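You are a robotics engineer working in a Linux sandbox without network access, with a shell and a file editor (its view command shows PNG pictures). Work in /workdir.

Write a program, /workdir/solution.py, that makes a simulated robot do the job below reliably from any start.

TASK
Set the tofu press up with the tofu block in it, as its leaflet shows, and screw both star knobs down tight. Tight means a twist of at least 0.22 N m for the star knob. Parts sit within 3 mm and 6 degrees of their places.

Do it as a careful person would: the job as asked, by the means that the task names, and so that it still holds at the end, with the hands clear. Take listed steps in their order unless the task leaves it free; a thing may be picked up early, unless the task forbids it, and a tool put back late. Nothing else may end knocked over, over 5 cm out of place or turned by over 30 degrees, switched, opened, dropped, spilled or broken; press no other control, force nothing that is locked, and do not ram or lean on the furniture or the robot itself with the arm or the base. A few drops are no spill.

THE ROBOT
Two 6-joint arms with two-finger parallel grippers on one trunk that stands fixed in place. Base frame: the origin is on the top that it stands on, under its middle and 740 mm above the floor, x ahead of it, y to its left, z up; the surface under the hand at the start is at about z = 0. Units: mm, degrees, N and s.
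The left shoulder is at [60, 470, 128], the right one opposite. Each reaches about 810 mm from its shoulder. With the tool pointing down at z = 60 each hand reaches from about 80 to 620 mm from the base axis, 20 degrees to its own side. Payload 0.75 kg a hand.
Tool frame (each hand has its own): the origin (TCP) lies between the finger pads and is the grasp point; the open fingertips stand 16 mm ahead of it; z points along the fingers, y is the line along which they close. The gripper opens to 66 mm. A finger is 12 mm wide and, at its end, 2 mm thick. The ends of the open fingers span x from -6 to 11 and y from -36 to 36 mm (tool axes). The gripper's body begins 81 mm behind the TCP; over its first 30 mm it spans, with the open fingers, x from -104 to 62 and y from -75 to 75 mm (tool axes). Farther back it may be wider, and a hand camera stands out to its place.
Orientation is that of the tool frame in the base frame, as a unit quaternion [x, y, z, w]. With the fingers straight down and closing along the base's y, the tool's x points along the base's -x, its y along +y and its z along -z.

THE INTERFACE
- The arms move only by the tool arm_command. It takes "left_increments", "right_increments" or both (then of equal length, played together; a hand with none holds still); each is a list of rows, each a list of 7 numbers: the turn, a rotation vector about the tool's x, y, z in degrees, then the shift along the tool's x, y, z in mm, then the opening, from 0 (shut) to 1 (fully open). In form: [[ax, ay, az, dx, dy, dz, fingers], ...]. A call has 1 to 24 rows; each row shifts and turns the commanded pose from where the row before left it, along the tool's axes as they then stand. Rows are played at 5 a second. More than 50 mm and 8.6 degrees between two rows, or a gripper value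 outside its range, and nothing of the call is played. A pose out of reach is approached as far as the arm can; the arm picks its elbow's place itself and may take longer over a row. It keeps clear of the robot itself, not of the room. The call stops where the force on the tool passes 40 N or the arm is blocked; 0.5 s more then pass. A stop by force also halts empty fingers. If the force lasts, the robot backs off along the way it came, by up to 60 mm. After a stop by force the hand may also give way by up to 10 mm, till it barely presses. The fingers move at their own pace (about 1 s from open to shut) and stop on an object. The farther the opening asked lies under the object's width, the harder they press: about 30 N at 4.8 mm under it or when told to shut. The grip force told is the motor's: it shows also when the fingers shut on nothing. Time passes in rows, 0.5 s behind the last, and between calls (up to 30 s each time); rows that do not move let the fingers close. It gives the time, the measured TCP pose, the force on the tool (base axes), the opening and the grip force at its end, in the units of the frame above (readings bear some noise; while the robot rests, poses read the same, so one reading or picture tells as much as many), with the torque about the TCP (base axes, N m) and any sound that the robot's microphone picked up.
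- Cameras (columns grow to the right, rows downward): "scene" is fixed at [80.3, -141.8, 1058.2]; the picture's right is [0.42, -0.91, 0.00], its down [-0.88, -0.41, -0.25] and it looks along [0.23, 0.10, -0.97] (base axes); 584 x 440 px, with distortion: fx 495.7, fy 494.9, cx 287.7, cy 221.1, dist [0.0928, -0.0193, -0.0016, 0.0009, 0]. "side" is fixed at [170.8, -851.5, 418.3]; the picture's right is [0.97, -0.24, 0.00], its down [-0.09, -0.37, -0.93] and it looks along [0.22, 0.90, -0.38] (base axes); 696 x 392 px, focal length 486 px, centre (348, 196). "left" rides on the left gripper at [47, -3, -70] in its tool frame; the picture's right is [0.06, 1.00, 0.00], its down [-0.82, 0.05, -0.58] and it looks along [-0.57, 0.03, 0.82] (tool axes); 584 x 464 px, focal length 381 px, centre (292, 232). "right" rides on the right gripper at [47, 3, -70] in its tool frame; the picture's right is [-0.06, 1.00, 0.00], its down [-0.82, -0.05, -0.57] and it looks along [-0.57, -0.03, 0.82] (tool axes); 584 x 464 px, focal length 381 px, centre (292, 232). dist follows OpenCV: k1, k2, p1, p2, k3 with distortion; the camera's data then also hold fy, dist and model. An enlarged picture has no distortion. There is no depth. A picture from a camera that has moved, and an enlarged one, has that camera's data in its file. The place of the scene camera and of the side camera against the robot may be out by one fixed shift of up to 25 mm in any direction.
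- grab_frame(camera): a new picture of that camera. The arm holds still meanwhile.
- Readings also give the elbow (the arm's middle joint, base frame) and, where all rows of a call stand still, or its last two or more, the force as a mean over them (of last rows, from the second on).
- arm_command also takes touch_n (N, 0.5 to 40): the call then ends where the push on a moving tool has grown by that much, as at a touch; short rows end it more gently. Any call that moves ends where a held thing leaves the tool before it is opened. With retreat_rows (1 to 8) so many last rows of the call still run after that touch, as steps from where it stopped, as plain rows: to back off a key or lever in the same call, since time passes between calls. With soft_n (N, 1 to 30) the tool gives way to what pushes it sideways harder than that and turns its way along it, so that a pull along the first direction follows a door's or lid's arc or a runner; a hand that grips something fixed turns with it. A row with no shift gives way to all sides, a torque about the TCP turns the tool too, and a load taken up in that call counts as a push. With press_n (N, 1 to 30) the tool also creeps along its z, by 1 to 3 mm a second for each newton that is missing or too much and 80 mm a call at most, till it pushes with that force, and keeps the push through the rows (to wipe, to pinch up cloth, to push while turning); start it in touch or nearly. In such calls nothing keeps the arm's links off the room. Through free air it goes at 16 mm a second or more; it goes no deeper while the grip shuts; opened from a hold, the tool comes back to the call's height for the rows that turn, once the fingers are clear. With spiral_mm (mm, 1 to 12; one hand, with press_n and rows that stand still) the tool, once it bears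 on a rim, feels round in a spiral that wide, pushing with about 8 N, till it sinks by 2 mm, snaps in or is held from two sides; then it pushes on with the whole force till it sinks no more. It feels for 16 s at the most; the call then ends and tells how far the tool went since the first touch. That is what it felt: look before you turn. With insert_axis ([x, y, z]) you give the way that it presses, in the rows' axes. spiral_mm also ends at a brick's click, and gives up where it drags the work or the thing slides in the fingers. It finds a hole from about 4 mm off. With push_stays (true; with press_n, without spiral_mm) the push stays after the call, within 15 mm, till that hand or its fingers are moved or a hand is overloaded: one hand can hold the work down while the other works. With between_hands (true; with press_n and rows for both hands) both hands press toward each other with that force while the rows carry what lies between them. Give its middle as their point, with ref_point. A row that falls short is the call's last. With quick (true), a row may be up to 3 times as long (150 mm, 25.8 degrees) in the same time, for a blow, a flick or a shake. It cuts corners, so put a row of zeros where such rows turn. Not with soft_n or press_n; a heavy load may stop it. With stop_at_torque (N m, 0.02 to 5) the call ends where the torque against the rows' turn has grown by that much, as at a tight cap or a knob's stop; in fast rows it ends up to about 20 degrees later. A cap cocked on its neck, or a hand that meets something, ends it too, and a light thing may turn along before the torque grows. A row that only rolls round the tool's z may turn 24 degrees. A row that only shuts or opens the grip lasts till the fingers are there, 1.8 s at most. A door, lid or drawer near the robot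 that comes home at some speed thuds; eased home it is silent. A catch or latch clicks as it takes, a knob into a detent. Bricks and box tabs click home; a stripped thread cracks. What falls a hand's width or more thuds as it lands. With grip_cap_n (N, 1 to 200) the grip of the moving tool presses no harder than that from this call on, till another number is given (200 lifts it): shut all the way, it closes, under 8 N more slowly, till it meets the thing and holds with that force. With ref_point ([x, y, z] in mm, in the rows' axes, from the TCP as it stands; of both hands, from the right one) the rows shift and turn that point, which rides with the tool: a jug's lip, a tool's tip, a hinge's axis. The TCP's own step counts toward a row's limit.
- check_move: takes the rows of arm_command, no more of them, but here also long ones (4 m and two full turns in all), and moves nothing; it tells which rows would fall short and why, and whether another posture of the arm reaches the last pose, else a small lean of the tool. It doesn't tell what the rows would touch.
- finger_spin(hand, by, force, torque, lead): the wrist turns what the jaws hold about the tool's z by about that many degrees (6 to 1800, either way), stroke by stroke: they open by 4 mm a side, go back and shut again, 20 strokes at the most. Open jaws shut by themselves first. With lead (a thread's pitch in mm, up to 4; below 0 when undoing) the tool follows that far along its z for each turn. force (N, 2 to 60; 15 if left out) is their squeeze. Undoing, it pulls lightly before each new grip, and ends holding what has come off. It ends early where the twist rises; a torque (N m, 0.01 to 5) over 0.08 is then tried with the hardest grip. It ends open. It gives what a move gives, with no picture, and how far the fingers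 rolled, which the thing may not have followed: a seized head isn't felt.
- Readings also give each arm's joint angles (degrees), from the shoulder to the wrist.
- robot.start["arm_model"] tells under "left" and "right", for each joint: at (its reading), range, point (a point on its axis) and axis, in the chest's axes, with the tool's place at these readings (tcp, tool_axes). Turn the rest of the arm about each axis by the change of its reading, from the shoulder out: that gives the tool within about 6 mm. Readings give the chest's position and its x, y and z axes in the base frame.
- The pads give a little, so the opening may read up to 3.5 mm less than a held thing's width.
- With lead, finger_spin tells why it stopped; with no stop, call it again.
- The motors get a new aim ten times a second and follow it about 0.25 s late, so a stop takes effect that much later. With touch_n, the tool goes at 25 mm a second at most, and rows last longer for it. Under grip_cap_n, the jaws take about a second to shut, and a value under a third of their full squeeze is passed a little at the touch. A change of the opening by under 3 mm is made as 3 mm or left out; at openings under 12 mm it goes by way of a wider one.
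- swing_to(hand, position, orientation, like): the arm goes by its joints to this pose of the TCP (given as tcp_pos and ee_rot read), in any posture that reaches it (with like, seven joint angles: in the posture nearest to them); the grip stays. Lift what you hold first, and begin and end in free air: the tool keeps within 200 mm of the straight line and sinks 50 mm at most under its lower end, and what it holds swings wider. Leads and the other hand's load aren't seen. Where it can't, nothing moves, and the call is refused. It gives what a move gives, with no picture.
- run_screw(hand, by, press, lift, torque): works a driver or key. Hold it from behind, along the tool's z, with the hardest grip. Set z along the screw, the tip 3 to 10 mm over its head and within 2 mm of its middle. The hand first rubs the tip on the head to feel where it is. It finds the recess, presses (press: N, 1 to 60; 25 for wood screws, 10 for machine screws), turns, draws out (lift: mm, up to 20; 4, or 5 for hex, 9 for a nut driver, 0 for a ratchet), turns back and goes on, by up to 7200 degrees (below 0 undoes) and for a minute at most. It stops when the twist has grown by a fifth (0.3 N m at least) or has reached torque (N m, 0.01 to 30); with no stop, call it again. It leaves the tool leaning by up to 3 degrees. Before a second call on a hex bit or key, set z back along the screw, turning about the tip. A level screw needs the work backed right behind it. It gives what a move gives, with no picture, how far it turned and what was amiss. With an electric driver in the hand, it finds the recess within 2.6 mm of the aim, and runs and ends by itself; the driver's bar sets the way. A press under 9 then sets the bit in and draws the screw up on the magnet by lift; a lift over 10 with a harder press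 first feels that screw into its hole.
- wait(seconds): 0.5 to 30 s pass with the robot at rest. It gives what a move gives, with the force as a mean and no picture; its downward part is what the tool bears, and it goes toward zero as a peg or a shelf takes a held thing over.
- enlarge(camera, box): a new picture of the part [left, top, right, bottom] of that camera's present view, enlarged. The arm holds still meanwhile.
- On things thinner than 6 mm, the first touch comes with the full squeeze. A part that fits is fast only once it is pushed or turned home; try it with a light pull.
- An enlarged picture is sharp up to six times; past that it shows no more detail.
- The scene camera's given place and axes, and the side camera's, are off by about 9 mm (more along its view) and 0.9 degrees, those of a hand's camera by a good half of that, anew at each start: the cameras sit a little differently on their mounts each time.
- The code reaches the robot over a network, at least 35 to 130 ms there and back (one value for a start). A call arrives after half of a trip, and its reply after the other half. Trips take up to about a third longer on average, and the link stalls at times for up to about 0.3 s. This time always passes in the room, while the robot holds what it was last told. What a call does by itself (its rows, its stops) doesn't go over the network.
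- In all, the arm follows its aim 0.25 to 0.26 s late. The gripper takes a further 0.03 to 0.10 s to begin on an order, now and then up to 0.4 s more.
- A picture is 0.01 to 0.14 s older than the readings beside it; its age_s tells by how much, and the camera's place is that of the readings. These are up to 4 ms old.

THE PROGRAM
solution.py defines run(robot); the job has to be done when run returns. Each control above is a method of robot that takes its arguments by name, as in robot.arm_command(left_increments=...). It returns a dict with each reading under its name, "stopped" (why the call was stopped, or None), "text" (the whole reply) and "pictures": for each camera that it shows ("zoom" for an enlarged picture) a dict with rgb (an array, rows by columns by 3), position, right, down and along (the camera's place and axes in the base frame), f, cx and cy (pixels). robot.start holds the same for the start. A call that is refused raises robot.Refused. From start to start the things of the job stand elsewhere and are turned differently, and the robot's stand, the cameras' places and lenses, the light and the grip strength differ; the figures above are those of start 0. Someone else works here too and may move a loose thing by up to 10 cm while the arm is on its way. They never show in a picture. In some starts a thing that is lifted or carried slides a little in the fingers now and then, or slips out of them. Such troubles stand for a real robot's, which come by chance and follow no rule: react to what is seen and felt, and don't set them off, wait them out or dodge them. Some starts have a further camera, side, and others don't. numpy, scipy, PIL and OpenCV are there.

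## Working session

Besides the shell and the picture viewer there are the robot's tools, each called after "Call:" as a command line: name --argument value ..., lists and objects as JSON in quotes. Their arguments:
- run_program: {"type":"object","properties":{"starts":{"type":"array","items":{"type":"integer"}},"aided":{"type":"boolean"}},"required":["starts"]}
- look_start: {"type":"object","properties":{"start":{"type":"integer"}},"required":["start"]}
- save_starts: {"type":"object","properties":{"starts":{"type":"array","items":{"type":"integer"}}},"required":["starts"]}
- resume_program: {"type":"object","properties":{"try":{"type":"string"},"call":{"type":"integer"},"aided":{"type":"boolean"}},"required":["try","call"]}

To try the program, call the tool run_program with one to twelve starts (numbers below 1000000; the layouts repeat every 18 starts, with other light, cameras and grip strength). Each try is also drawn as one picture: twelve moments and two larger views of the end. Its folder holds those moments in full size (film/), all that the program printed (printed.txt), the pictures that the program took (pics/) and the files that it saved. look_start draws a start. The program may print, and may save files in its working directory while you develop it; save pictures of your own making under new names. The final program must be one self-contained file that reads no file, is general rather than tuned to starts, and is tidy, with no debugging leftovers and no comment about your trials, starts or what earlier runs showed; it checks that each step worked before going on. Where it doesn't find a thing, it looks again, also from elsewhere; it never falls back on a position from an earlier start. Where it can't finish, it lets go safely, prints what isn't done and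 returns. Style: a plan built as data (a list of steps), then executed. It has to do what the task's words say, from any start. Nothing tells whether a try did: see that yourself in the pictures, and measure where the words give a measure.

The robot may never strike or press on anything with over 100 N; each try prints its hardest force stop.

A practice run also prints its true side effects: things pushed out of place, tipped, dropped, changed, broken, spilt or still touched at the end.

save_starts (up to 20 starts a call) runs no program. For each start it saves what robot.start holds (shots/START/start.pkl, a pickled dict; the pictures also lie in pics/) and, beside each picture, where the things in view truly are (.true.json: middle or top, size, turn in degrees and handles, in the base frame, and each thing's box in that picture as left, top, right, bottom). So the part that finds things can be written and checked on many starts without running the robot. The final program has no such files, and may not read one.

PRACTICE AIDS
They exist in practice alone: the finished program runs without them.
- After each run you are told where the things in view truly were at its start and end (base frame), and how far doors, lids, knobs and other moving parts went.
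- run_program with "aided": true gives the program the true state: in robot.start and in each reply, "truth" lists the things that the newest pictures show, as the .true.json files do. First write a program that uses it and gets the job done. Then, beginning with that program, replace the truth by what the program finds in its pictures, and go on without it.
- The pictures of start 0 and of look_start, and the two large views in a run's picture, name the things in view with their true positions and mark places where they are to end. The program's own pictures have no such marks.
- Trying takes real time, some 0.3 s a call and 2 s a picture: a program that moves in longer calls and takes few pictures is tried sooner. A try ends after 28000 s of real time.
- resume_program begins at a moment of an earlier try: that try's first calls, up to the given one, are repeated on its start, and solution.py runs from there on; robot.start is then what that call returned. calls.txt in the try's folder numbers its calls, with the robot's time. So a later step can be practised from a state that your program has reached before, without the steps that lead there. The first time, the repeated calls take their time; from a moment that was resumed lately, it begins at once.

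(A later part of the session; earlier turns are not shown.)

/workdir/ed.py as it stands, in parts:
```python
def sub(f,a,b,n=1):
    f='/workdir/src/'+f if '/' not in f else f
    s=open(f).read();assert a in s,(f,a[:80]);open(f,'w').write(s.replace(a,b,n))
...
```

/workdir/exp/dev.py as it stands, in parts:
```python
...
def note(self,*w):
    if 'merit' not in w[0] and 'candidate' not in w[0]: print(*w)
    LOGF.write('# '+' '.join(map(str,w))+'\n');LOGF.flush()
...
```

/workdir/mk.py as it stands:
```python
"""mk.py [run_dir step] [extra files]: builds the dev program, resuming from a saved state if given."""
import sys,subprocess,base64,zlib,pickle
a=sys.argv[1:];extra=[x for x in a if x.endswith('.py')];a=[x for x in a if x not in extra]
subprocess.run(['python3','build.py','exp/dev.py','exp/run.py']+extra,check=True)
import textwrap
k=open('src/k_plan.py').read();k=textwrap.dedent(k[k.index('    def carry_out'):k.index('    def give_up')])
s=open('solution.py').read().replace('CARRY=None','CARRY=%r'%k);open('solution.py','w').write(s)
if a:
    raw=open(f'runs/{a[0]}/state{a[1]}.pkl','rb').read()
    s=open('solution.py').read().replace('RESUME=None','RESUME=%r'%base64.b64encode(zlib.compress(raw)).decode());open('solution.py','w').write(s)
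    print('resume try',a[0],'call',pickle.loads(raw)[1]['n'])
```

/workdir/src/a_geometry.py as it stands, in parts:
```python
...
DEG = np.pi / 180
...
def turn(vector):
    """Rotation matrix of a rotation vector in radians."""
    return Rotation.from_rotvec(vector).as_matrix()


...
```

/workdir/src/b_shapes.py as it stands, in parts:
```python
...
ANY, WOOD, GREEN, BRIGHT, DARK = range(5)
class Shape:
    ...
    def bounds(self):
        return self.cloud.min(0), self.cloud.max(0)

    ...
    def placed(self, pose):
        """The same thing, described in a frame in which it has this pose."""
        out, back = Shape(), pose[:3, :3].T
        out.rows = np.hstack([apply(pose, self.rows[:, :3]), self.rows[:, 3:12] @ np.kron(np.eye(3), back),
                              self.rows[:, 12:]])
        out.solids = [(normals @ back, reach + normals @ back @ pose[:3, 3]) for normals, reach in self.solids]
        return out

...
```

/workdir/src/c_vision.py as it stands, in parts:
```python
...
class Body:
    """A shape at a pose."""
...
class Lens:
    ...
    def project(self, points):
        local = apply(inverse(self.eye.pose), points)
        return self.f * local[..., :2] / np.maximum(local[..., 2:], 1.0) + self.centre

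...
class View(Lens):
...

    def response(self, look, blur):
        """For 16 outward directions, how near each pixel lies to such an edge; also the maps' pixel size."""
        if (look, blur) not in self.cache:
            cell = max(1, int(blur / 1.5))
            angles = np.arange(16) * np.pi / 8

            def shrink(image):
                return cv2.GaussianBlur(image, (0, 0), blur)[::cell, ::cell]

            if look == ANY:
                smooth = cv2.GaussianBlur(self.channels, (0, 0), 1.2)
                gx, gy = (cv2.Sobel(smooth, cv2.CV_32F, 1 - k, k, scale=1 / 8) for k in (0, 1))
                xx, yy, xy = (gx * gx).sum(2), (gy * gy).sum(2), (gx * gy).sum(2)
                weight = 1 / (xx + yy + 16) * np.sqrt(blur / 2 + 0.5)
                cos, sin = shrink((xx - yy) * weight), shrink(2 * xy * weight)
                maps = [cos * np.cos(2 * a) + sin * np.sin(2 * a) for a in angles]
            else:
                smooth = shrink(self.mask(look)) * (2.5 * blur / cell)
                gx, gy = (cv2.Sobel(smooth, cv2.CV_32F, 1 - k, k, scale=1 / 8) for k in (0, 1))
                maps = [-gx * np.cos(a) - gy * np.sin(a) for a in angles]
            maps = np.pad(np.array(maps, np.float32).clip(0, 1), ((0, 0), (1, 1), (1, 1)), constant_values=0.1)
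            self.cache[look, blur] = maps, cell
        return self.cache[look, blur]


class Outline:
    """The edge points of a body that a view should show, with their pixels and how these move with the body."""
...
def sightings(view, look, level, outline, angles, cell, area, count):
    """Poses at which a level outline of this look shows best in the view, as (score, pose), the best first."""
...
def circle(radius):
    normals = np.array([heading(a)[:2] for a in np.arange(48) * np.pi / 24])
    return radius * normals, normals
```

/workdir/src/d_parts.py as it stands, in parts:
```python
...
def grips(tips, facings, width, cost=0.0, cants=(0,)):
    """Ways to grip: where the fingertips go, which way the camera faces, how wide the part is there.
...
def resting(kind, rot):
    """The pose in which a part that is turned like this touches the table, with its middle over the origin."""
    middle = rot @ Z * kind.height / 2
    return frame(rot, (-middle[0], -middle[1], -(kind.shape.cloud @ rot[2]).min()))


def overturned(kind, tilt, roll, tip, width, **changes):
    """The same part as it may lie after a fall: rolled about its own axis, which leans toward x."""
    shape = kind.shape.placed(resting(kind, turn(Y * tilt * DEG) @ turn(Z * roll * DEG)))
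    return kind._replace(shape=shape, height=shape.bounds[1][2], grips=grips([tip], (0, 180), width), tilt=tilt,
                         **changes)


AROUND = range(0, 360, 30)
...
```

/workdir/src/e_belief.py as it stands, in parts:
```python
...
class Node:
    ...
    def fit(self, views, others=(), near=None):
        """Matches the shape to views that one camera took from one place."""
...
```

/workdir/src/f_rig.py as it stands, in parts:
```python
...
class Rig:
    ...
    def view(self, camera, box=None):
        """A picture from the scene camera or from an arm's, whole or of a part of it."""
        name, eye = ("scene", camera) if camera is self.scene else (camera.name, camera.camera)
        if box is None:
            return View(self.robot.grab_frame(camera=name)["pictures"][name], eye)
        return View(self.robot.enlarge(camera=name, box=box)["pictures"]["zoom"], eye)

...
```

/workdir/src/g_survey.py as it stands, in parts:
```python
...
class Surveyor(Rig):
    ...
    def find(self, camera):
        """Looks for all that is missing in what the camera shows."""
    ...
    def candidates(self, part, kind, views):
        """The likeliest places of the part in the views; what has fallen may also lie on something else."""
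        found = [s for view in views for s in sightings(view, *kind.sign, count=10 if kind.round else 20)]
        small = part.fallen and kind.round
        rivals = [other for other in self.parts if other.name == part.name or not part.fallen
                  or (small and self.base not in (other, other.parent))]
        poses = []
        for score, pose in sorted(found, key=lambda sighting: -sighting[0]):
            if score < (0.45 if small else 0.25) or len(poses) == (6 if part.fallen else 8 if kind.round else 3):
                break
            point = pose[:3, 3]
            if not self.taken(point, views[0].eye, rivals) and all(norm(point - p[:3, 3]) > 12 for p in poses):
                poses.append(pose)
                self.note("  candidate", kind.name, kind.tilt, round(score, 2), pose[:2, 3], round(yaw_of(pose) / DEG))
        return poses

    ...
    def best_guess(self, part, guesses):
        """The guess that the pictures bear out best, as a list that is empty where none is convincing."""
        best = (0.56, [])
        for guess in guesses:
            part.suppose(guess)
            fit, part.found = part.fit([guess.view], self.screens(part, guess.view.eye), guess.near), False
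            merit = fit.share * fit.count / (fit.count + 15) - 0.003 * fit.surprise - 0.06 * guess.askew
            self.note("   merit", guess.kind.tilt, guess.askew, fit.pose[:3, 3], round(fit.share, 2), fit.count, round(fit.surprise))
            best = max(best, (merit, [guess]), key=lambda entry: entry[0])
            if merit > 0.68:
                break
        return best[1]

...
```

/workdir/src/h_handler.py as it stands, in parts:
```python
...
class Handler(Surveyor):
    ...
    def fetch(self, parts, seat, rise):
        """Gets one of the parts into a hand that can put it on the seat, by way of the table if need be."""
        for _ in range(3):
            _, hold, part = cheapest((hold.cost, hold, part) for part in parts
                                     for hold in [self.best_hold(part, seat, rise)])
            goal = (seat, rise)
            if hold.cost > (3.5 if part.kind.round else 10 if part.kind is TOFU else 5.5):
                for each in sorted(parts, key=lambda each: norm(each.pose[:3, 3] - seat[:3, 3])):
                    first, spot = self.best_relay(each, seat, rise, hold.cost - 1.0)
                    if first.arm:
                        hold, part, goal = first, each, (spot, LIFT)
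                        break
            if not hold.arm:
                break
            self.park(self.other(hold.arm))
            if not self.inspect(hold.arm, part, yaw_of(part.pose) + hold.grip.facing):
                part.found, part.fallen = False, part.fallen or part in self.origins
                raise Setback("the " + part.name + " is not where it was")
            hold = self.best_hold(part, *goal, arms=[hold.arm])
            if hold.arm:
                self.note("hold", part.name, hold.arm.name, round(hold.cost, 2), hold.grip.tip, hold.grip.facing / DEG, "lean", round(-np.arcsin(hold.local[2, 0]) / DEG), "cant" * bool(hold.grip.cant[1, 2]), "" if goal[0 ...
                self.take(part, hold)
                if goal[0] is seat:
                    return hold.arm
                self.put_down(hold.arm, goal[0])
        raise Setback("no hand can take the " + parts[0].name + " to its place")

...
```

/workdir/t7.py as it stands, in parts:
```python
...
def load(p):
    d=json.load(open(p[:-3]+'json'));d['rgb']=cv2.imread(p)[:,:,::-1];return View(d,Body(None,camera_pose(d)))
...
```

View /workdir/tmp/s.png

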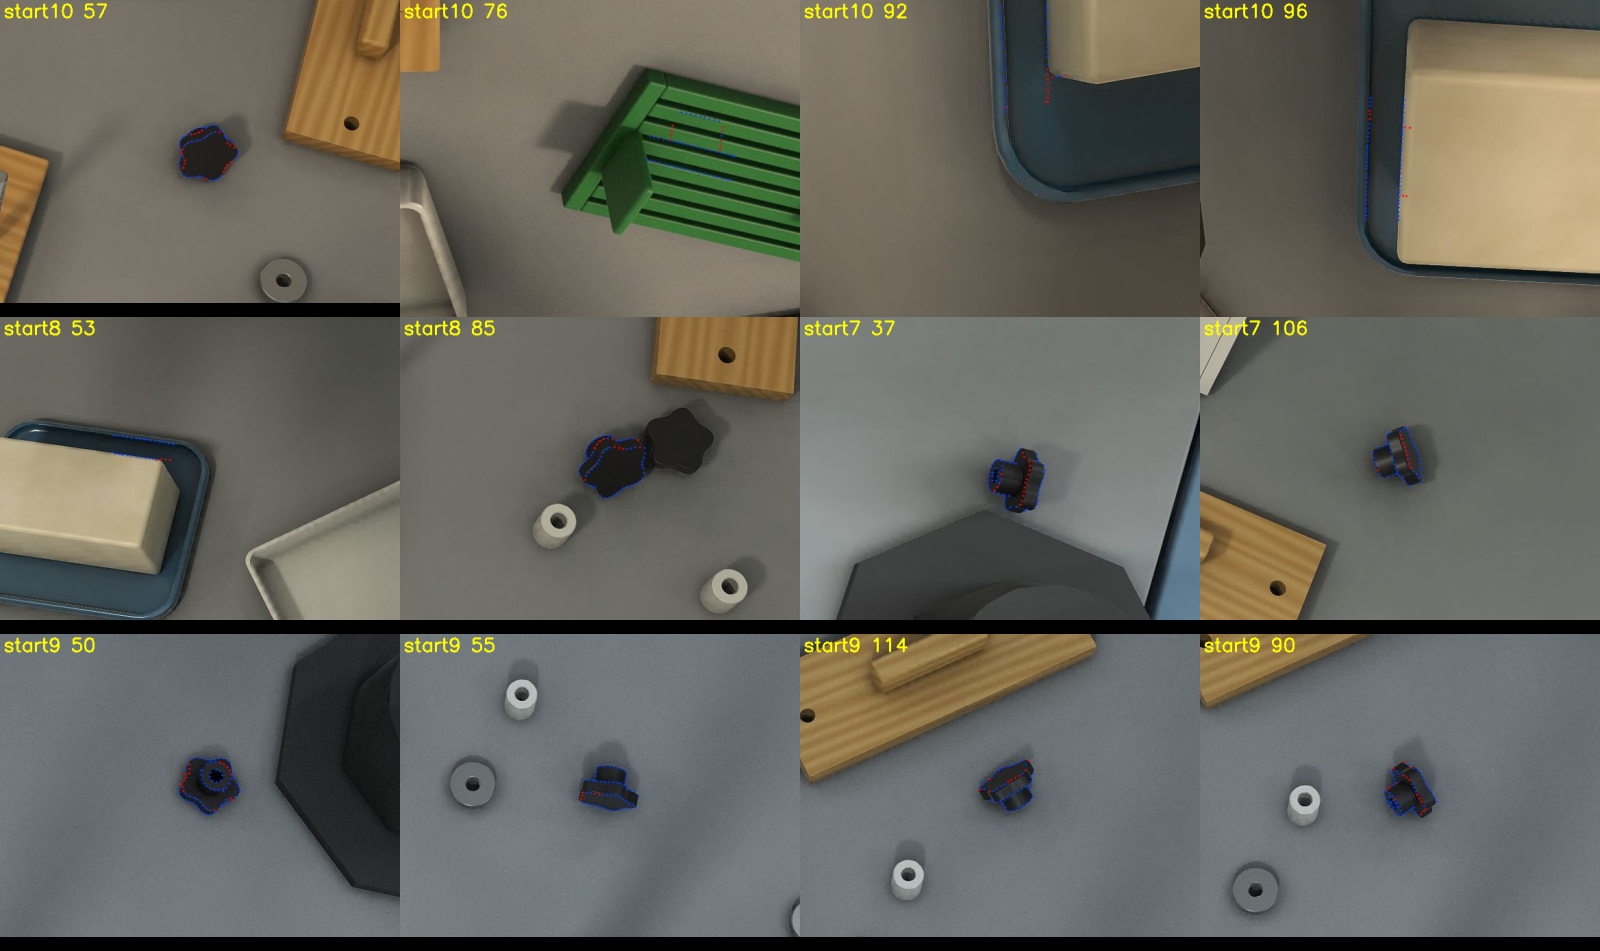

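```bash
cd /workdir && cat ed.py && cat > tmp/e1.py <<'E'
import sys;sys.path.insert(0,'/workdir')
from ed import *
sub('src/c_vision.py','''    def response(self, look, blur):''','''    def darker(self, point, inner, outer):
        """Whether a disc round this point shows clearly darker than a wider ring does; radii are in mm."""
        ring = circle(1.0)[0] @ self.eye.pose[:3, :2].T
        pixels = self.project(point + np.multiply.outer([inner / 2, inner, outer], ring)).astype(np.float32)
        levels = cv2.remap(self.grey, pixels, None, cv2.INTER_LINEAR, borderMode=cv2.BORDER_REPLICATE)
        return np.percentile(levels[:2], 70) < 0.62 * np.percentile(levels[2], 60)

    def response(self, look, blur):''')
sub('src/g_survey.py','''        found = [s for view in views for s in sightings(view, *kind.sign, count=10 if kind.round else 20)]
        small = part.fallen and kind.round
''','''        small = part.fallen and kind.round
        found = [(score, pose) for view in views
                 for score, pose in sightings(view, *kind.sign, count=10 if kind.round else 20)
                 if not small or kind.sign.look != DARK or view.darker(pose[:3, 3], 9, 28)]
''')
sub('src/g_survey.py','''        best = (0.56, [])''','''        best = (0.5, [])''')
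sub('src/g_survey.py','''            merit = fit.share * fit.count / (fit.count + 15) - 0.003 * fit.surprise - 0.06 * guess.askew
            self.note("   merit", guess.kind.tilt, guess.askew, fit.pose[:3, 3], round(fit.share, 2), fit.count, round(fit.surprise))
''','''            unhidden = len(Outline(guess.view, Body(part.shape, fit.pose)))
            merit = fit.share * fit.count / (unhidden + 15) - 0.003 * fit.surprise - 0.06 * guess.askew
            self.note("   merit", round(merit, 2), guess.kind.tilt, guess.askew, fit.pose[:3, 3], round(fit.share, 2), fit.count, unhidden)
''')
sub('src/h_handler.py','''                part.found, part.fallen = False, part.fallen or part in self.origins
                raise''','''                part.found, part.fallen = False, part.fallen or part in self.origins
                if part.kind.tilt:
                    self.find(hold.arm)
                raise''')
sub('src/d_parts.py','''def overturned(kind, tilt, roll, tip, width, **changes):
    """The same part as it may lie after a fall: rolled about its own axis, which leans toward x."""
    shape = kind.shape.placed(resting(kind, turn(Y * tilt * DEG) @ turn(Z * roll * DEG)))
    return kind._replace(shape=shape, height=shape.bounds[1][2], grips=grips([tip], (0, 180), width), tilt=tilt,
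                         **changes)
''','''def overturned(kind, tilt, roll, tip, width, **changes):
    """The same part as it may lie after a fall: rolled about its own axis, which leans toward x."""
    shape = kind.shape.placed(resting(kind, turn(Y * tilt * DEG) @ turn(Z * roll * DEG)))
    by_the_ends = grips([(0, 0, tip[2])], (90, 270), kind.height, 2.0) if tilt == 90 else []
    return kind._replace(shape=shape, height=shape.bounds[1][2], grips=grips([tip], (0, 180), width) + by_the_ends,
                         tilt=tilt, **changes)
''')
E
python3 tmp/e1.py && cat > tmp/m.py <<'E'
import re,sys
for run in sys.argv[1:]:
    L=open(f'runs/{run}/fits.txt').read().split('\n');cur=[]
    for l in L:
        m=re.match(r'# +merit (\S+) (\d+) (\w+) \[(.*)\] (\S+) (\d+) (\d+)',l)
        if m: cur.append((float(m[1]),m[2],m[3][0],[round(float(v)) for v in m[4].split()],m[5],m[6],m[7]))
        elif l.startswith('# @'):
            cur.sort(reverse=True);print(run[4:],l[3:130],len(cur))
            far=[c for c in cur if abs(c[3][0]-cur[0][3][0])+abs(c[3][1]-cur[0][3][1])>30]
            if cur: print('    ',' | '.join('%.2f %s%s %s %s n%s/%s'%c for c in cur[:2]+far[:1]))
            cur=[]
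E
python3 - <<'E'
import json
for r in ('083_start10','083_start8'):
    t=json.load(open(f'/workdir/runs/{r}/end.json'));t=t['things'] if isinstance(t,dict) else t
    print([(x['name'],x['centre'],x.get('tilt')) for x in t if 'knob' in x['name']])
E
tail -5 runs/083_start10/printed.txt | cut -c1-300; python3 mk.py exp/t_drop.py
```

```text
def sub(f,a,b,n=1):
    f='/workdir/src/'+f if '/' not in f else f
    s=open(f).read();assert a in s,(f,a[:80]);open(f,'w').write(s.replace(a,b,n))
def cut(f,start,end,new):
    f='/workdir/src/'+f if '/' not in f else f
    s=open(f).read();i=s.index(start);j=s.index(end,i+1) if end else len(s);open(f,'w').write(s[:i]+new+s[j:])
[('star knob', [314.0, -185.0, 11.0], 0), ('star knob', [218.0, -475.0, 14.0], 58)]
[('star knob', [363.0, -240.0, 11.0], 0), ('star knob', [125.0, 78.0, 11.0], 0)]
hold star knob left 12.54 [ 5.  0. 11.] 180.0 lean 24  ('relay', array([110.,  60.]))
@ Setback the star knob is not where it was
@  after turn star knob found True tilt 90 true 0 off [  61. -590.   -7.] at [253. 405.  18.] call 1006 cpu 777
DONE
                                                                                                                                                                                                                                                                                                            
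```

Call:
run_program --starts '[7,8,10,11,12,13]' --aided true

```text
start 7: the program ran to its end; ended at 899 s after 824 calls; force stops 0; side effects: none; picture: runs/084_start7/film.png
truly, at the start (base frame, mm): press base middle [174.0, 41.0, 66.0], turned -94.0 degrees; drip pan middle [273.0, 316.0, 11.0], turned -89.0 degrees; draining grid middle [39.0, 274.0, 19.0], turned -88.0 degrees; tofu block middle [296.0, 503.0, 25.0], turned -100.0 degrees; pressing board middle [321.0, -139.0, 17.0], turned -91.0 degrees; steel collar middle [196.0, -221.0, 4.0], turned -57.0 degrees; spacer sleeve middle [301.0, -321.0, 12.0], turned 109.0 degrees; steel collar middle [61.0, -90.0, 4.0], turned 163.0 degrees; spacer sleeve middle [291.0, 143.0, 12.0], turned 121.0 degrees; star knob middle [202.0, -405.0, 11.0], turned -18.0 degrees; star knob middle [421.0, -249.0, 11.0], turned -74.0 degrees; tofu press leaflet middle [527.0, 63.0, 133.0], turned -91.0 degrees; tofu dish middle [296.0, 503.0, 5.0], turned -100.0 degrees
truly, at the end (base frame, mm): press base middle [174.0, 41.0, 66.0], turned -94.0 degrees; drip pan middle [273.0, 316.0, 11.0], turned -89.0 degrees; draining grid middle [39.0, 274.0, 19.0], turned -88.0 degrees; tofu block middle [296.0, 503.0, 25.0], turned -100.0 degrees; pressing board middle [321.0, -139.0, 17.0], turned -91.0 degrees; steel collar middle [196.0, -221.0, 4.0], turned -57.0 degrees; spacer sleeve middle [135.0, -120.0, 12.0], turned 52.0 degrees; steel collar middle [61.0, -90.0, 4.0], turned 163.0 degrees; spacer sleeve middle [394.0, -301.0, 12.0], turned -99.0 degrees; star knob middle [361.0, 175.0, 11.0], turned -50.0 degrees; star knob middle [224.0, -147.0, 11.0], turned -132.0 degrees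; tofu dish middle [296.0, 503.0, 5.0], turned -100.0 degrees; juice glass middle [297.0, -740.0, 43.0], turned -90.0 degrees; salt pot middle [207.0, -740.0, 21.0], turned -90.0 degrees; oil cruet middle [317.0, -840.0, 46.0], turned -90.0 degrees

start 8: the program ran to its end; ended at 1191 s after 779 calls; force stops 0; side effects: none; picture: runs/084_start8/film.png
truly, at the start (base frame, mm): press base middle [335.0, 62.0, 66.0], turned -86.0 degrees; drip pan middle [376.0, 301.0, 11.0], turned -54.0 degrees; draining grid middle [154.0, 258.0, 19.0], turned -3.0 degrees; tofu block middle [392.0, 486.0, 25.0], turned -91.0 degrees; pressing board middle [508.0, -257.0, 17.0], turned 179.0 degrees; steel collar middle [205.0, 135.0, 4.0], turned 21.0 degrees; spacer sleeve middle [276.0, -262.0, 12.0], turned -111.0 degrees; steel collar middle [185.0, 67.0, 4.0], turned 135.0 degrees; spacer sleeve middle [301.0, -164.0, 12.0], turned 85.0 degrees; star knob middle [182.0, -150.0, 11.0], turned -116.0 degrees; star knob middle [361.0, -134.0, 11.0], turned 137.0 degrees; tofu press leaflet middle [621.0, 33.0, 133.0], turned -87.0 degrees
truly, at the end (base frame, mm): press base middle [335.0, 62.0, 66.0], turned -86.0 degrees; drip pan middle [376.0, 301.0, 11.0], turned -54.0 degrees; draining grid middle [154.0, 258.0, 19.0], turned -3.0 degrees; tofu block middle [392.0, 486.0, 25.0], turned -91.0 degrees; pressing board middle [508.0, -257.0, 17.0], turned 179.0 degrees; steel collar middle [205.0, 135.0, 4.0], turned 21.0 degrees; spacer sleeve middle [276.0, -262.0, 12.0], turned -111.0 degrees; steel collar middle [185.0, 67.0, 4.0], turned 135.0 degrees; spacer sleeve middle [301.0, -164.0, 12.0], turned 85.0 degrees; star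 knob middle [135.0, -6.0, 18.0], turned -122.0 degrees; star knob middle [367.0, -109.0, 18.0], turned 162.0 degrees; tofu dish middle [392.0, 486.0, 5.0], turned -91.0 degrees; salt pot middle [307.0, -740.0, 21.0], turned -90.0 degrees; juice glass middle [397.0, -740.0, 43.0], turned -90.0 degrees; pepper shaker middle [237.0, -840.0, 31.0], turned -90.0 degrees

start 10: the program ran to its end; ended at 943 s after 852 calls; force stops 0; side effects: none; picture: runs/084_start10/film.png
truly, at the start (base frame, mm): press base middle [223.0, 10.0, 66.0], turned 76.0 degrees; drip pan middle [278.0, 260.0, 11.0], turned 179.0 degrees; draining grid middle [74.0, 250.0, 19.0], turned 145.0 degrees; tofu block middle [269.0, 453.0, 25.0], turned -120.0 degrees; pressing board middle [399.0, -330.0, 17.0], turned -12.0 degrees; steel collar middle [199.0, -269.0, 4.0], turned 71.0 degrees; spacer sleeve middle [168.0, -316.0, 12.0], turned 62.0 degrees; steel collar middle [33.0, -185.0, 4.0], turned -155.0 degrees; spacer sleeve middle [88.0, -115.0, 12.0], turned 42.0 degrees; star knob middle [355.0, -88.0, 11.0], turned 87.0 degrees; star knob middle [206.0, -454.0, 11.0], turned 139.0 degrees; tofu dish middle [269.0, 453.0, 5.0], turned -120.0 degrees; light switch rocker middle [634.0, 450.0, 453.0], turned to 7.0 degrees (shut -7.0, open 7.0)
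truly, at the end (base frame, mm): press base middle [223.0, 10.0, 66.0], turned 76.0 degrees; drip pan middle [278.0, 260.0, 11.0], turned 179.0 degrees; draining grid middle [74.0, 250.0, 19.0], turned 145.0 degrees; tofu block middle [269.0, 453.0, 25.0], turned -120.0 degrees; pressing board middle [399.0, -330.0, 17.0], turned -12.0 degrees; steel collar middle [199.0, -269.0, 4.0], turned 71.0 degrees; spacer sleeve middle [383.0, -168.0, 12.0], turned -77.0 degrees; steel collar middle [33.0, -185.0, 4.0], turned -155.0 degrees; spacer sleeve middle [411.0, -230.0, 12.0], turned -170.0 degrees; star knob middle [296.0, -191.0, 11.0], turned -80.0 degrees; star knob middle [195.0, -152.0, 11.0], turned 57.0 degrees; tofu dish middle [269.0, 453.0, 5.0], turned -120.0 degrees; juice glass middle [297.0, -790.0, 43.0], turned -90.0 degrees; salt pot middle [207.0, -790.0, 21.0], turned -90.0 degrees; light switch rocker middle [634.0, 450.0, 453.0], turned to 7.0 degrees (shut -7.0, open 7.0)
truly, parts that move: light switch rocker turns from -7 (shut) to 7 (open) degrees: 7 at the start, 7 to 7 on the way, 7 at the end

start 11: the program ran to its end; ended at 348 s after 363 calls; force stops 0; side effects: none; picture: runs/084_start11/film.png
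truly, at the start (base frame, mm): press base middle [254.0, 87.0, 66.0], turned 98.0 degrees; drip pan middle [440.0, 309.0, 11.0], turned 91.0 degrees; draining grid middle [237.0, 286.0, 19.0], turned 180.0 degrees; tofu block middle [320.0, 487.0, 25.0], turned -102.0 degrees; pressing board middle [435.0, -205.0, 17.0], turned -94.0 degrees; steel collar middle [121.0, -14.0, 4.0], turned -79.0 degrees; spacer sleeve middle [423.0, 170.0, 12.0], turned -65.0 degrees; steel collar middle [239.0, -76.0, 4.0], turned 72.0 degrees; spacer sleeve middle [255.0, -203.0, 12.0], turned 39.0 degrees; star knob middle [325.0, -291.0, 11.0], turned 112.0 degrees; star knob middle [425.0, 45.0, 11.0], turned 177.0 degrees; tofu press leaflet middle [624.0, 93.0, 133.0], turned -92.0 degrees; tofu dish middle [320.0, 487.0, 5.0], turned -102.0 degrees
truly, at the end (base frame, mm):

start 12: the program ran to its end; ended at 1125 s after 872 calls; force stops 0; side effects: none; picture: runs/084_start12/film.png
truly, at the start (base frame, mm): press base middle [373.0, -27.0, 66.0], turned 179.0 degrees; drip pan middle [408.0, 230.0, 11.0], turned -15.0 degrees; draining grid middle [163.0, 209.0, 19.0], turned -108.0 degrees; tofu block middle [248.0, 422.0, 25.0], turned -90.0 degrees; pressing board middle [258.0, -328.0, 17.0], turned 55.0 degrees; steel collar middle [423.0, -317.0, 4.0], turned 90.0 degrees; spacer sleeve middle [180.0, 64.0, 12.0], turned 35.0 degrees; steel collar middle [430.0, -173.0, 4.0], turned 19.0 degrees; spacer sleeve middle [230.0, -3.0, 12.0], turned -105.0 degrees; star knob middle [164.0, -16.0, 11.0], turned 110.0 degrees; star knob middle [214.0, -110.0, 11.0], turned -126.0 degrees; tofu press leaflet middle [622.0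, 105.0, 133.0], turned -87.0 degrees; tofu dish middle [248.0, 422.0, 5.0], turned -90.0 degrees
truly, at the end (base frame, mm): press base middle [373.0, -27.0, 66.0], turned 179.0 degrees; drip pan middle [408.0, 230.0, 11.0], turned -15.0 degrees; draining grid middle [163.0, 209.0, 19.0], turned -108.0 degrees; tofu block middle [248.0, 422.0, 25.0], turned -90.0 degrees; pressing board middle [258.0, -328.0, 17.0], turned 55.0 degrees; steel collar middle [423.0, -317.0, 4.0], turned 90.0 degrees; spacer sleeve middle [180.0, 64.0, 12.0], turned 35.0 degrees; steel collar middle [430.0, -173.0, 4.0], turned 19.0 degrees; spacer sleeve middle [230.0, -3.0, 12.0], turned -105.0 degrees; star knob middle [288.0, 244.0, 18.0], turned -105.0 degrees; star knob middle [248.0, 141.0, 14.0], turned -10.0 degrees; tofu dish middle [248.0, 422.0, 5.0], turned -90.0 degrees; salt pot middle [307.0, -790.0, 21.0], turned -90.0 degrees; juice glass middle [397.0, -790.0, 43.0], turned -90.0 degrees; pepper shaker middle [237.0, -890.0, 31.0], turned -90.0 degrees

start 13: the program ran to its end; ended at 1341 s after 1070 calls; force stops 0; side effects: none; picture: runs/084_start13/film.png
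truly, at the start (base frame, mm): press base middle [286.0, 25.0, 66.0], turned -7.0 degrees; drip pan middle [382.0, 229.0, 11.0], turned -120.0 degrees; draining grid middle [229.0, 364.0, 19.0], turned 81.0 degrees; tofu block middle [379.0, 446.0, 25.0], turned -80.0 degrees; pressing board middle [525.0, -348.0, 17.0], turned 168.0 degrees; steel collar middle [327.0, -389.0, 4.0], turned 176.0 degrees; spacer sleeve middle [209.0, -262.0, 12.0], turned 149.0 degrees; steel collar middle [122.0, -252.0, 4.0], turned 111.0 degrees; spacer sleeve middle [185.0, -176.0, 12.0], turned 20.0 degrees; star knob middle [283.0, -156.0, 11.0], turned -25.0 degrees; star knob middle [376.0, -225.0, 11.0], turned -12.0 degrees; tofu press leaflet middle [600.0, 92.0, 133.0], turned -91.0 degrees
truly, at the end (base frame, mm): press base middle [286.0, 25.0, 66.0], turned -7.0 degrees; drip pan middle [382.0, 229.0, 11.0], turned -120.0 degrees; draining grid middle [229.0, 364.0, 19.0], turned 81.0 degrees; tofu block middle [379.0, 446.0, 25.0], turned -80.0 degrees; pressing board middle [525.0, -348.0, 17.0], turned 168.0 degrees; steel collar middle [327.0, -389.0, 4.0], turned 176.0 degrees; spacer sleeve middle [141.0, -304.0, 12.0], turned 162.0 degrees; steel collar middle [122.0, -252.0, 4.0], turned 111.0 degrees; spacer sleeve middle [194.0, -120.0, 12.0], turned -90.0 degrees; star knob middle [315.0, -184.0, 11.0], turned 80.0 degrees; star knob middle [395.0, -250.0, 11.0], turned -56.0 degrees; tofu dish middle [379.0, 446.0, 5.0], turned -80.0 degrees; salt pot middle [307.0, -790.0, 21.0], turned -90.0 degrees; juice glass middle [397.0, -790.0, 43.0], turned -90.0 degrees; pepper shaker middle [237.0, -890.0, 31.0], turned -90.0 degrees
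```

```bash
cd /workdir && python3 tmp/m.py 084_start7 084_start8 084_start10 084_start11 084_start12 084_start13 | cut -c1-200; tail -20 runs/084_start11/printed.txt | cut -c1-220
```

```text
start7  after drop star knob found True tilt 57 true 57 off [-3.  4. -4.] at [ 245. -444.   18.] call 157 cpu 33 120
     0.71 57F [245, -443, 0] 0.95 n44/44 | 0.68 57F [243, -445, 0] 0.93 n43/43 | 0.40 57F [273, 439, 0] 0.53 n45/45
start7   after turn star knob found True tilt 0 true 0 off [-4.  2.  0.] at [362. 172.  11.] call 202 cpu 38 1
     0.70 0F [362, 172, -1] 0.89 n61/61
start7  after drop star knob found True tilt 180 true 180 off [-4.  4.  1.] at [ 418. -163.   10.] call 307 cpu 97 468
     0.67 180F [418, -163, 0] 0.78 n88/88 | 0.65 180F [418, -163, 0] 0.77 n87/87 | 0.46 57F [277, 438, 0] 0.64 n42/42
start7   after turn star knob found True tilt 90 true 90 off [-5.  1.  0.] at [ 420. -307.   18.] call 559 cpu 284 1404
     0.67 90F [417, -306, -4] 0.9 n48/48 | 0.67 90F [417, -306, -4] 0.88 n50/50 | 0.44 90F [305, 452, 1] 0.62 n77/91
start7   after turn star knob found True tilt 0 true 0 off [-3.  4.  0.] at [ 227. -151.   11.] call 607 cpu 316 1
     0.80 0F [227, -151, 0] 1.0 n63/63
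start7  after drop spacer sleeve found True tilt 90 true 90 off [-3.  3.  0.] at [331. 128.  10.] call 668 cpu 325 78
     0.63 90F [331, 128, 0] 0.85 n54/54 | 0.63 90F [331, 128, 0] 0.81 n53/53 | 0.49 90T [175, -64, 78] 0.83 n46/53
start7   after turn spacer sleeve found True tilt 0 true 180 off [-4.  5. -0.] at [ 398. -306.   12.] call 716 cpu 364 1
     0.72 0F [397, -306, 0] 0.86 n78/78
start7  after drop spacer sleeve found True tilt 90 true 90 off [-2.  6.  0.] at [ 374. -397.   10.] call 778 cpu 375 78
     0.68 90F [374, -397, 0] 0.84 n63/63 | 0.65 90F [374, -396, 0] 0.83 n63/63 | 0.47 90T [174, -64, 79] 0.79 n47/54
start7   after turn spacer sleeve found True tilt 0 true 0 off [-2.  4. -0.] at [ 137. -124.   12.] call 823 cpu 421 1
     0.78 0F [137, -124, 0] 0.93 n81/81
start8  after drop star knob found True tilt 180 true 180 off [-2.  2.  1.] at [ 117. -130.   10.] call 125 cpu 18 13
     0.78 180F [118, -130, -2] 0.9 n101/101 | 0.67 0F [116, -128, -3] 0.83 n69/69 | 0.26 0F [383, 431, 0] 0.4 n52/66
start8   after turn star knob found True tilt 90 true 90 off [-4. -0. -0.] at [127. 110.  18.] call 211 cpu 100 317
     0.68 90F [127, 109, 0] 0.92 n51/51 | 0.67 90F [128, 110, 0] 0.87 n52/52 | 0.48 57F [401, 419, 0] 0.64 n47/47
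start8  Setback the star knob is not where it was 306
     0.59 90F [143, -57, -2] 0.66 n151/151 | 0.58 90F [143, -57, -1] 0.67 n152/152 | 0.17 57F [61, -2, -1] 0.22 n144/144
start8   after turn star knob found True tilt 90 true 90 off [-3.  2.  1.] at [143. -58.  17.] call 316 cpu 236 0
start8  Setback the star knob is not where it was 0
start8   after turn star knob found True tilt 90 true 90 off [-3.  2.  0.] at [143. -58.  18.] call 382 cpu 323 245
     0.71 90F [146, -58, 0] 0.87 n69/69 | 0.46 57F [437, 503, 0] 0.97 n31/46 | 0.46 57F [437, 503, 0] 0.97 n31/46
start8  Setback the star knob is not where it was 0
start8   after turn star knob found True tilt 90 true 90 off [-3.  1. -0.] at [138.  -7.  18.] call 530 cpu 502 317
     0.70 90F [138, -7, 0] 0.87 n70/70 | 0.66 90F [140, -6, 0] 0.81 n69/69 | 0.49 57F [437, 496, 0] 1.0 n31/46
start8  Setback the star knob is not where it was 0
start8   after turn star knob found True tilt 90 true 90 off [-3.  1. -0.] at [138.  -7.  18.] call 600 cpu 597 317
     0.70 90F [138, -7, 0] 0.87 n70/70 | 0.68 90F [140, -5, 0] 0.83 n69/69 | 0.47 57F [401, 417, 0] 0.62 n50/50
start8  after drop star knob found True tilt 90 true 90 off [-4.  4.  0.] at [ 371. -113.   18.] call 696 cpu 650 456
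     0.54 90F [371, -113, 0] 0.71 n52/52 | 0.50 90F [371, -113, 0] 0.67 n48/48 | 0.49 57F [438, 503, 0] 1.0 n31/46
start8  Setback the star knob is not where it was 0
start8   after turn star knob found True tilt 90 true 90 off [-4.  4.  0.] at [ 371. -113.   18.] call 778 cpu 743 456
     0.53 90F [371, -113, 0] 0.69 n52/52 | 0.50 90F [371, -113, 0] 0.67 n48/48 | 0.48 57F [437, 489, 0] 1.0 n31/46
start10  after drop star knob found True tilt 180 true 180 off [-0. -0.  1.] at [ 325. -148.   10.] call 157 cpu 23 19
     0.70 180F [325, -148, 0] 0.82 n87/87 | 0.62 0F [319, -147, -1] 0.8 n61/61 | 0.25 0F [-43, 126, 0] 0.31 n61/61
start10   after turn star knob found True tilt 90 true 90 off [-1.  1. -0.] at [ 316. -211.   18.] call 248 cpu 114 397
     0.73 90F [316, -213, -1] 0.9 n69/69 | 0.64 90F [319, -208, -1] 0.8 n70/70 | 0.37 57F [279, 390, 1] 0.47 n62/62
start10   after turn star knob found True tilt 0 true 0 off [-0.  0.  0.] at [ 296. -191.   11.] call 346 cpu 214 468
     0.66 0F [296, -192, 0] 0.84 n61/61 | 0.63 0F [297, -192, 0] 0.79 n62/62 | 0.36 57F [323, 458, 0] 0.58 n45/56
start10  after drop star knob found True tilt 57 true 58 off [-3.  1. -3.] at [ 226. -398.   17.] call 451 cpu 273 468
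     0.64 57F [222, -397, -1] 0.82 n60/60 | 0.62 90F [230, -388, -1] 0.83 n60/60 | 0.38 57F [277, 391, 1] 0.51 n61/61
start10  Setback the star knob is not where it was 0
start10   after turn star knob found True tilt 57 true 58 off [-3.  0. -3.] at [ 226. -397.   17.] call 535 cpu 331 468
     0.64 57F [222, -397, -1] 0.82 n60/60 | 0.61 90F [230, -388, -1] 0.82 n60/60 | 0.37 57F [277, 391, 0] 0.49 n61/61
start10   after turn star knob found True tilt 0 true 0 off [-0. -1.  0.] at [ 195. -151.   11.] call 629 cpu 395 468
     0.61 0F [196, -151, 0] 0.77 n60/60 | 0.60 0F [196, -151, 0] 0.78 n60/60 | 0.37 57F [278, 391, 1] 0.48 n60/60
start10  after drop spacer sleeve found True tilt 90 true 90 off [-1. -0.  0.] at [  68. -239.   10.] call 688 cpu 402 33
     0.66 90F [68, -239, 0] 0.86 n50/50 | 0.65 90F [68, -239, 0] 0.86 n50/50 | 0.53 90F [-17, 96, 0] 0.68 n56/56
start10   after turn spacer sleeve found True tilt 0 true 0 off [-2. -1. -0.] at [ 413. -229.   12.] call 736 cpu 447 1
     0.74 0F [413, -229, 0] 0.89 n74/74
start10  after drop spacer sleeve found True tilt 90 true 90 off [-1.  0.  0.] at [ 163. -313.   10.] call 798 cpu 454 39
     0.65 90F [163, -313, 0] 0.81 n63/63 | 0.63 90F [163, -313, 0] 0.79 n63/63 | 0.52 90F [21, 149, 0] 0.67 n54/54
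start10   after turn spacer sleeve found True tilt 0 true 0 off [-1. -1. -0.] at [ 384. -167.   12.] call 851 cpu 492 1
     0.71 0F [384, -167, 0] 0.86 n76/76
start11  after drop star knob found True tilt 0 true 180 off [3. 6. 0.] at [382.  -7.  11.] call 110 cpu 15 1
     0.76 0F [383, -7, -1] 1.0 n55/55
start11  after drop star knob found True tilt 57 true 57 off [-1.  3. -4.] at [ 278. -306.   18.] call 210 cpu 64 468
     0.67 57F [278, -305, 0] 0.83 n63/63 | 0.65 57F [279, -310, 0] 0.83 n63/63 | 0.42 90F [293, 439, 0] 0.57 n51/51
start11   after turn star knob found True tilt 0 true 0 off [-1.  1.  0.] at [ 165. -116.   11.] call 254 cpu 70 1
     0.74 0F [166, -116, -1] 0.98 n54/54
start11  after drop spacer sleeve found True tilt 90 true 90 off [-1.  2.  0.] at [ 193. -211.   10.] call 315 cpu 79 75
     0.67 90F [193, -211, 1] 0.9 n51/51 | 0.66 90F [193, -211, 1] 0.86 n50/50 | 0.50 90T [265, -18, 77] 0.73 n52/52
start12  after drop star knob found True tilt 180 true 180 off [-2. -2.  1.] at [201. -62.  10.] call 162 cpu 69 468
     0.67 180F [201, -62, -1] 0.8 n82/82 | 0.64 180F [201, -62, -1] 0.76 n82/82 | 0.49 57F [238, 358, 0] 0.68 n41/41
start12   after turn star knob found True tilt 90 true 90 off [-2. -1. -0.] at [257. 146.  18.] call 262 cpu 185 468
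     0.67 90F [258, 146, 0] 0.84 n63/63 | 0.66 90F [258, 146, 0] 0.83 n64/64 | 0.50 90F [237, 366, 0] 0.68 n44/44
start12  Setback the star knob has shifted in the fingers 0
start12   after turn star knob found True tilt 90 true 90 off [-3. -2.  0.] at [290. 273.  18.] call 380 cpu 284 468
     0.65 90F [290, 275, -1] 0.81 n63/63 | 0.64 90F [290, 272, 0] 0.79 n62/62 | 0.47 90F [237, 365, 0] 0.64 n44/44
start12  Setback the star knob has shifted in the fingers 0
start12   after turn star knob found True tilt 90 true 90 off [-2. -2. -0.] at [290. 246.  18.] call 500 cpu 378 468
     0.65 90F [290, 246, 0] 0.82 n61/61 | 0.64 90F [291, 247, 0] 0.81 n62/62 | 0.50 57F [244, 358, 0] 0.71 n41/41
start12  Setback the star knob is not where it was 0
start12   after turn star knob found True tilt 90 true 90 off [-2. -2. -0.] at [290. 246.  18.] call 586 cpu 471 468
     0.66 90F [291, 246, 0] 0.82 n62/62 | 0.65 90F [291, 247, 0] 0.82 n61/61 | 0.52 57F [237, 357, 0] 0.73 n41/41
start12  Setback the star knob is not where it was 0
start12   after turn star knob found True tilt 90 true 90 off [-2. -2. -0.] at [290. 246.  18.] call 672 cpu 571 468
     0.65 90F [291, 247, 0] 0.81 n63/63 | 0.64 90F [291, 246, 0] 0.8 n61/61 | 0.49 90F [236, 366, 0] 0.67 n43/43
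start12  after drop star knob found True tilt 180 true 180 off [-1. -1.  1.] at [141. -94.  10.] call 773 cpu 629 468
     0.66 180F [141, -94, -1] 0.79 n82/82 | 0.63 180F [141, -94, -1] 0.79 n82/82 | 0.50 57F [238, 358, 0] 0.71 n41/41
start12   after turn star knob found True tilt 57 true 56 off [-1. -3. -4.] at [249. 144.  18.] call 871 cpu 740 468
     0.53 57F [250, 142, 0] 0.68 n57/57 | 0.52 57F [249, 142, 0] 0.66 n56/56 | 0.48 90F [237, 366, 0] 0.66 n44/44
start13  after drop star knob found True tilt 57 true 58 off [-3. -1. -4.] at [ 247. -130.   18.] call 158 cpu 65 468
     0.53 57F [247, -129, -1] 0.69 n54/54 | 0.49 90F [390, 392, 0] 0.68 n41/41 | 0.49 90F [390, 392, 0] 0.68 n41/41
start13   after turn star knob found True tilt 0 true 0 off [-3. -1.  0.] at [ 318. -183.   11.] call 254 cpu 123 468
     0.66 0F [318, -184, -1] 0.87 n52/52 | 0.65 0F [318, -184, -1] 0.85 n52/52 | 0.49 90F [394, 392, 0] 0.68 n41/41
start13  after drop star knob found True tilt 180 true 180 off [-4. -1.  1.] at [ 268. -263.   10.] call 353 cpu 177 468
     0.67 180F [268, -263, 0] 0.8 n79/79 | 0.65 0F [271, -259, -1] 0.85 n52/52 | 0.49 90F [395, 393, 0] 0.68 n41/41
start13   after turn star knob found True tilt 90 true 90 off [-3. -1. -0.] at [ 262. -137.   18.] call 448 cpu 271 468
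     0.59 90F [262, -136, 0] 0.85 n39/39 | 0.57 90F [262, -137, 0] 0.8 n41/41 | 0.49 90F [399, 394, 0] 0.7 n40/40
start13  Setback the star knob is not where it was 0
start13   after turn star knob found True tilt 90 true 90 off [-3. -1. -0.] at [ 262. -137.   18.] call 534 cpu 355 468
     0.57 90F [262, -136, 0] 0.8 n41/41 | 0.57 90F [261, -135, 0] 0.82 n34/34 | 0.51 90F [386, 391, 0] 0.72 n40/40
start13  Setback the star knob is not where it was 0
start13   after turn star knob found True tilt 90 true 90 off [-3. -1.  0.] at [ 262. -137.   18.] call 613 cpu 431 396
     0.56 90F [262, -137, 0] 0.79 n39/39 | 0.53 90F [262, -135, 0] 0.76 n34/34 | 0.48 90F [396, 405, 0] 0.93 n29/40
start13  Setback the star knob has shifted in the fingers 0
start13   after turn star knob found True tilt 90 true 90 off [-4. -3.  0.] at [ 443. -120.   18.] call 715 cpu 500 262
     0.68 90F [442, -121, 0] 0.86 n59/59 | 0.45 57F [445, -118, 0] 0.57 n54/54 | 0.45 57F [395, 385, 0] 0.65 n40/40
start13   after turn star knob found True tilt 0 true 0 off [-5. -3.  0.] at [ 400. -247.   11.] call 763 cpu 533 2
     0.69 0F [400, -247, 0] 0.89 n53/53 | 0.65 0F [400, -247, 0] 0.85 n53/53
start13  after drop spacer sleeve found True tilt 0 true 0 off [-5.  0.  0.] at [ 146. -304.   12.] call 844 cpu 538 1
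     0.75 0F [146, -304, 0] 0.92 n66/66
start13  after drop spacer sleeve found True tilt 90 true 90 off [-4. -1.  0.] at [ 268. -201.   10.] call 899 cpu 543 15
     0.71 90F [268, -201, 0] 0.91 n57/57 | 0.33 0F [281, 410, 0] 0.41 n69/70 | 0.33 0F [281, 410, 0] 0.41 n69/70
start13  Setback no hand can take the spacer sleeve to its place 0
start13   after turn spacer sleeve found True tilt 90 true 90 off [-2. -1.  0.] at [199. -89.  10.] call 1020 cpu 659 0
start13   after turn spacer sleeve found True tilt 0 true 180 off [-3. -1.  0.] at [ 197. -119.   12.] call 1069 cpu 709 1
     0.81 0F [197, -119, 0] 0.99 n69/69
  load [ 0.71 -0.21 23.35] 2.1 18.3
@ after drop spacer sleeve found True tilt 90 true 90 off [-1.  2.  0.] at [ 193. -211.   10.] call 315 cpu 79
hold spacer sleeve right 5.96 [0. 0. 3.] 0.0 lean -30  
  grip spacer sleeve 18.9 200 [-4.99 -1.2  18.76] [2.4 1.4 2.6]
  load [-5.28 -0.21 18.96] 1.6 18.9
  load [-5.95 -0.29 20.36] 84.3 18.9
  down [-0.54  0.48  2.  ] [ 1.1 -0.3  0.9] 0.0
  down [-0.17  0.52  0.79] [-1.5 -0.9  5.9] 0.8
  down [-0.17  0.54  0.58] [-2.7 -0.9  9.2] 2.6
Traceback (most recent call last):
  File "solution.py", line 2432, in run
    undone,trouble=carry_from(g,first)
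                   ~~~~~~~~~~^^^^^^^^^
  File "solution.py", line 2474, in carry_from
    report(g,part,' after turn')
    ~~~~~~^^^^^^^^^^^^^^^^^^^^^^
  File "solution.py", line 2443, in report
    x=min([x for x in things(g) if x['name']==part.name],key=lambda x:norm(c-x['centre']))
ValueError: min() iterable argument is empty
                                                                                                                                                                                                                            
```

```bash
cd /workdir && grep -E "^fit.* (left|right) star knob|^# @|^# hold" runs/084_start12/fits.txt | sed -n '5,50p' | cut -c1-150; ls runs/084_start11/film
```

```text
fit041 right star knob ok sh 0.68 n 243 sur 1.1 rot [-0.1  -0.04 -1.41] pos [-0.89  0.25 -0.66] TRUE-est [-1. -2.  1.] tilt 180
# hold star knob right 4.84 [ 0.   0.  12.5] 0.0 lean -30  
fit042 right star knob ok sh 0.89 n 274 sur 7.0 rot [ 0.57 -0.37 -0.05] pos [ 0.35 -0.26 -1.15] TRUE-est [-1. -2.  2.] tilt 180
fit043 right star knob ok sh 0.91 n 128 sur 1.2 rot [-1.66 -0.07 -0.68] pos [-0.26 -0.3  -0.2 ] TRUE-est [-2. -1.  0.] tilt 178
fit044 right star knob ok sh 0.95 n 128 sur 0.1 rot [0.07 0.05 0.03] pos [-0.08 -0.04 -0.05] TRUE-est [-6.  0.  0.] tilt 95
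# @  after turn star knob found True tilt 90 true 90 off [-2. -1. -0.] at [257. 146.  18.] call 262 cpu 185
fit046 left star knob ok sh 0.61 n 192 sur 2.0 rot [-3.37 -0.55  0.18] pos [ 1.92 -0.3  -2.16] TRUE-est [-4. -2.  2.] tilt 90
# hold star knob left 6.18 [ 5.  0. 11.] 0.0 lean -30  
fit047 left star knob ok sh 0.58 n 199 sur 4.6 rot [-0.16  0.44 -0.41] pos [-0.98 -0.43 -2.17] TRUE-est [-3. -1.  3.] tilt 90
fit048 left star knob BAD sh 0.36 n 199 sur 12.0 rot [-1.36  4.48 -0.37] pos [-1.43 -0.45  4.37] TRUE-est [-3. -1. -1.] tilt 91
fit049 left star knob BAD sh 0.45 n 199 sur 0.8 rot [-1.2   3.28  0.08] pos [-0.86 -0.35  4.44] TRUE-est [-4. -1. -1.] tilt 91
# @ Setback the star knob has shifted in the fingers
# @  after turn star knob found True tilt 90 true 90 off [-3. -2.  0.] at [290. 273.  18.] call 380 cpu 284
fit062 left star knob ok sh 0.59 n 190 sur 6.9 rot [12.42 -1.1   1.69] pos [1.74 2.09 1.26] TRUE-est [-4. -0. -0.] tilt 90
# hold star knob left 7.23 [ 5.  0. 11.] 0.0 lean -30  
fit063 left star knob ok sh 0.58 n 195 sur 14.8 rot [ 0.01  1.68 -0.46] pos [-2.03  1.28 -1.63] TRUE-est [-2. -2.  2.] tilt 90
fit064 left star knob BAD sh 0.45 n 194 sur 13.3 rot [0.08 1.4  0.52] pos [ 0.7  -2.32  5.53] TRUE-est [-4. -0. -3.] tilt 91
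fit065 left star knob BAD sh 0.47 n 194 sur 1.1 rot [-0.36  1.71  0.45] pos [ 0.57 -2.53  5.74] TRUE-est [-4. -0. -4.] tilt 91
# @ Setback the star knob has shifted in the fingers
# @  after turn star knob found True tilt 90 true 90 off [-2. -2. -0.] at [290. 246.  18.] call 500 cpu 378
fit078 left star knob ok sh 0.64 n 191 sur 2.0 rot [ 3.55 -0.67  1.32] pos [ 1.58  0.32 -1.73] TRUE-est [-3. -1.  1.] tilt 90
# hold star knob left 5.75 [ 5.  0. 11.] 0.0 lean -30  
fit079 left star knob BAD sh 0.54 n 201 sur 6.3 rot [0.3  0.51 0.74] pos [-1.35 -0.01 -2.27] TRUE-est [-2. -1.  3.] tilt 90
# @ Setback the star knob is not where it was
# @  after turn star knob found True tilt 90 true 90 off [-2. -2. -0.] at [290. 246.  18.] call 586 cpu 471
fit091 left star knob ok sh 0.63 n 197 sur 2.2 rot [ 3.79 -0.53  1.45] pos [ 1.47  0.89 -1.72] TRUE-est [-3. -1.  1.] tilt 90
# hold star knob left 0.68 [ 5.  0. 11.] 0.0 lean 0  ('relay', array([110.,  90.]))
fit092 left star knob BAD sh 0.52 n 291 sur 5.5 rot [0.28 0.46 0.17] pos [-1.2  -0.28  1.55] TRUE-est [-2. -1. -1.] tilt 90
# @ Setback the star knob is not where it was
# @  after turn star knob found True tilt 90 true 90 off [-2. -2. -0.] at [290. 246.  18.] call 672 cpu 571
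fit104 right star knob ok sh 0.87 n 191 sur 3.8 rot [0.07 0.03 0.28] pos [-1.19  2.54  0.18] TRUE-est [-1. -2.  0.] tilt 0
fit105 right star knob ok sh 0.73 n 209 sur 1.5 rot [0.07 0.04 0.09] pos [ 0.97 -0.77  0.41] TRUE-est [-2.  0. -0.] tilt 0
fit106 right star knob ok sh 0.78 n 179 sur 0.6 rot [-0.93  0.13  0.01] pos [-0.1   0.76  0.45] TRUE-est [-2. -1. -0.] tilt 2
# @ after drop star knob found True tilt 180 true 180 off [-1. -1.  1.] at [141. -94.  10.] call 773 cpu 629
fit118 right star knob ok sh 0.67 n 253 sur 1.2 rot [ 0.2  -0.13  0.71] pos [ 0.67  1.3  -0.24] TRUE-est [-2. -2.  1.] tilt 180
# hold star knob right 4.63 [ 0.   0.  12.5] 0.0 lean -30  
fit119 right star knob ok sh 0.89 n 277 sur 4.8 rot [ 0.13 -0.51 -0.27] pos [ 1.01  0.16 -0.35] TRUE-est [-2. -2.  1.] tilt 180
fit120 right star knob ok sh 0.89 n 137 sur 1.1 rot [-1.32  1.25 -0.07] pos [-0.1   0.36  0.22] TRUE-est [-2. -2.  0.] tilt 178
fit121 right star knob ok sh 0.88 n 136 sur 0.0 rot [0.02 0.01 0.09] pos [-0.02 -0.    0.02] TRUE-est [-5. -1. -3.] tilt 95
# @  after turn star knob found True tilt 57 true 56 off [-1. -3. -4.] at [249. 144.  18.] call 871 cpu 740
00_0s.png
01_20s.png
02_45s.png
03_86s.png
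04_99s.png
05_127s.png
06_147s.png
07_183s.png
08_224s.png
09_268s.png
10_337s.png
11_348s.png
```

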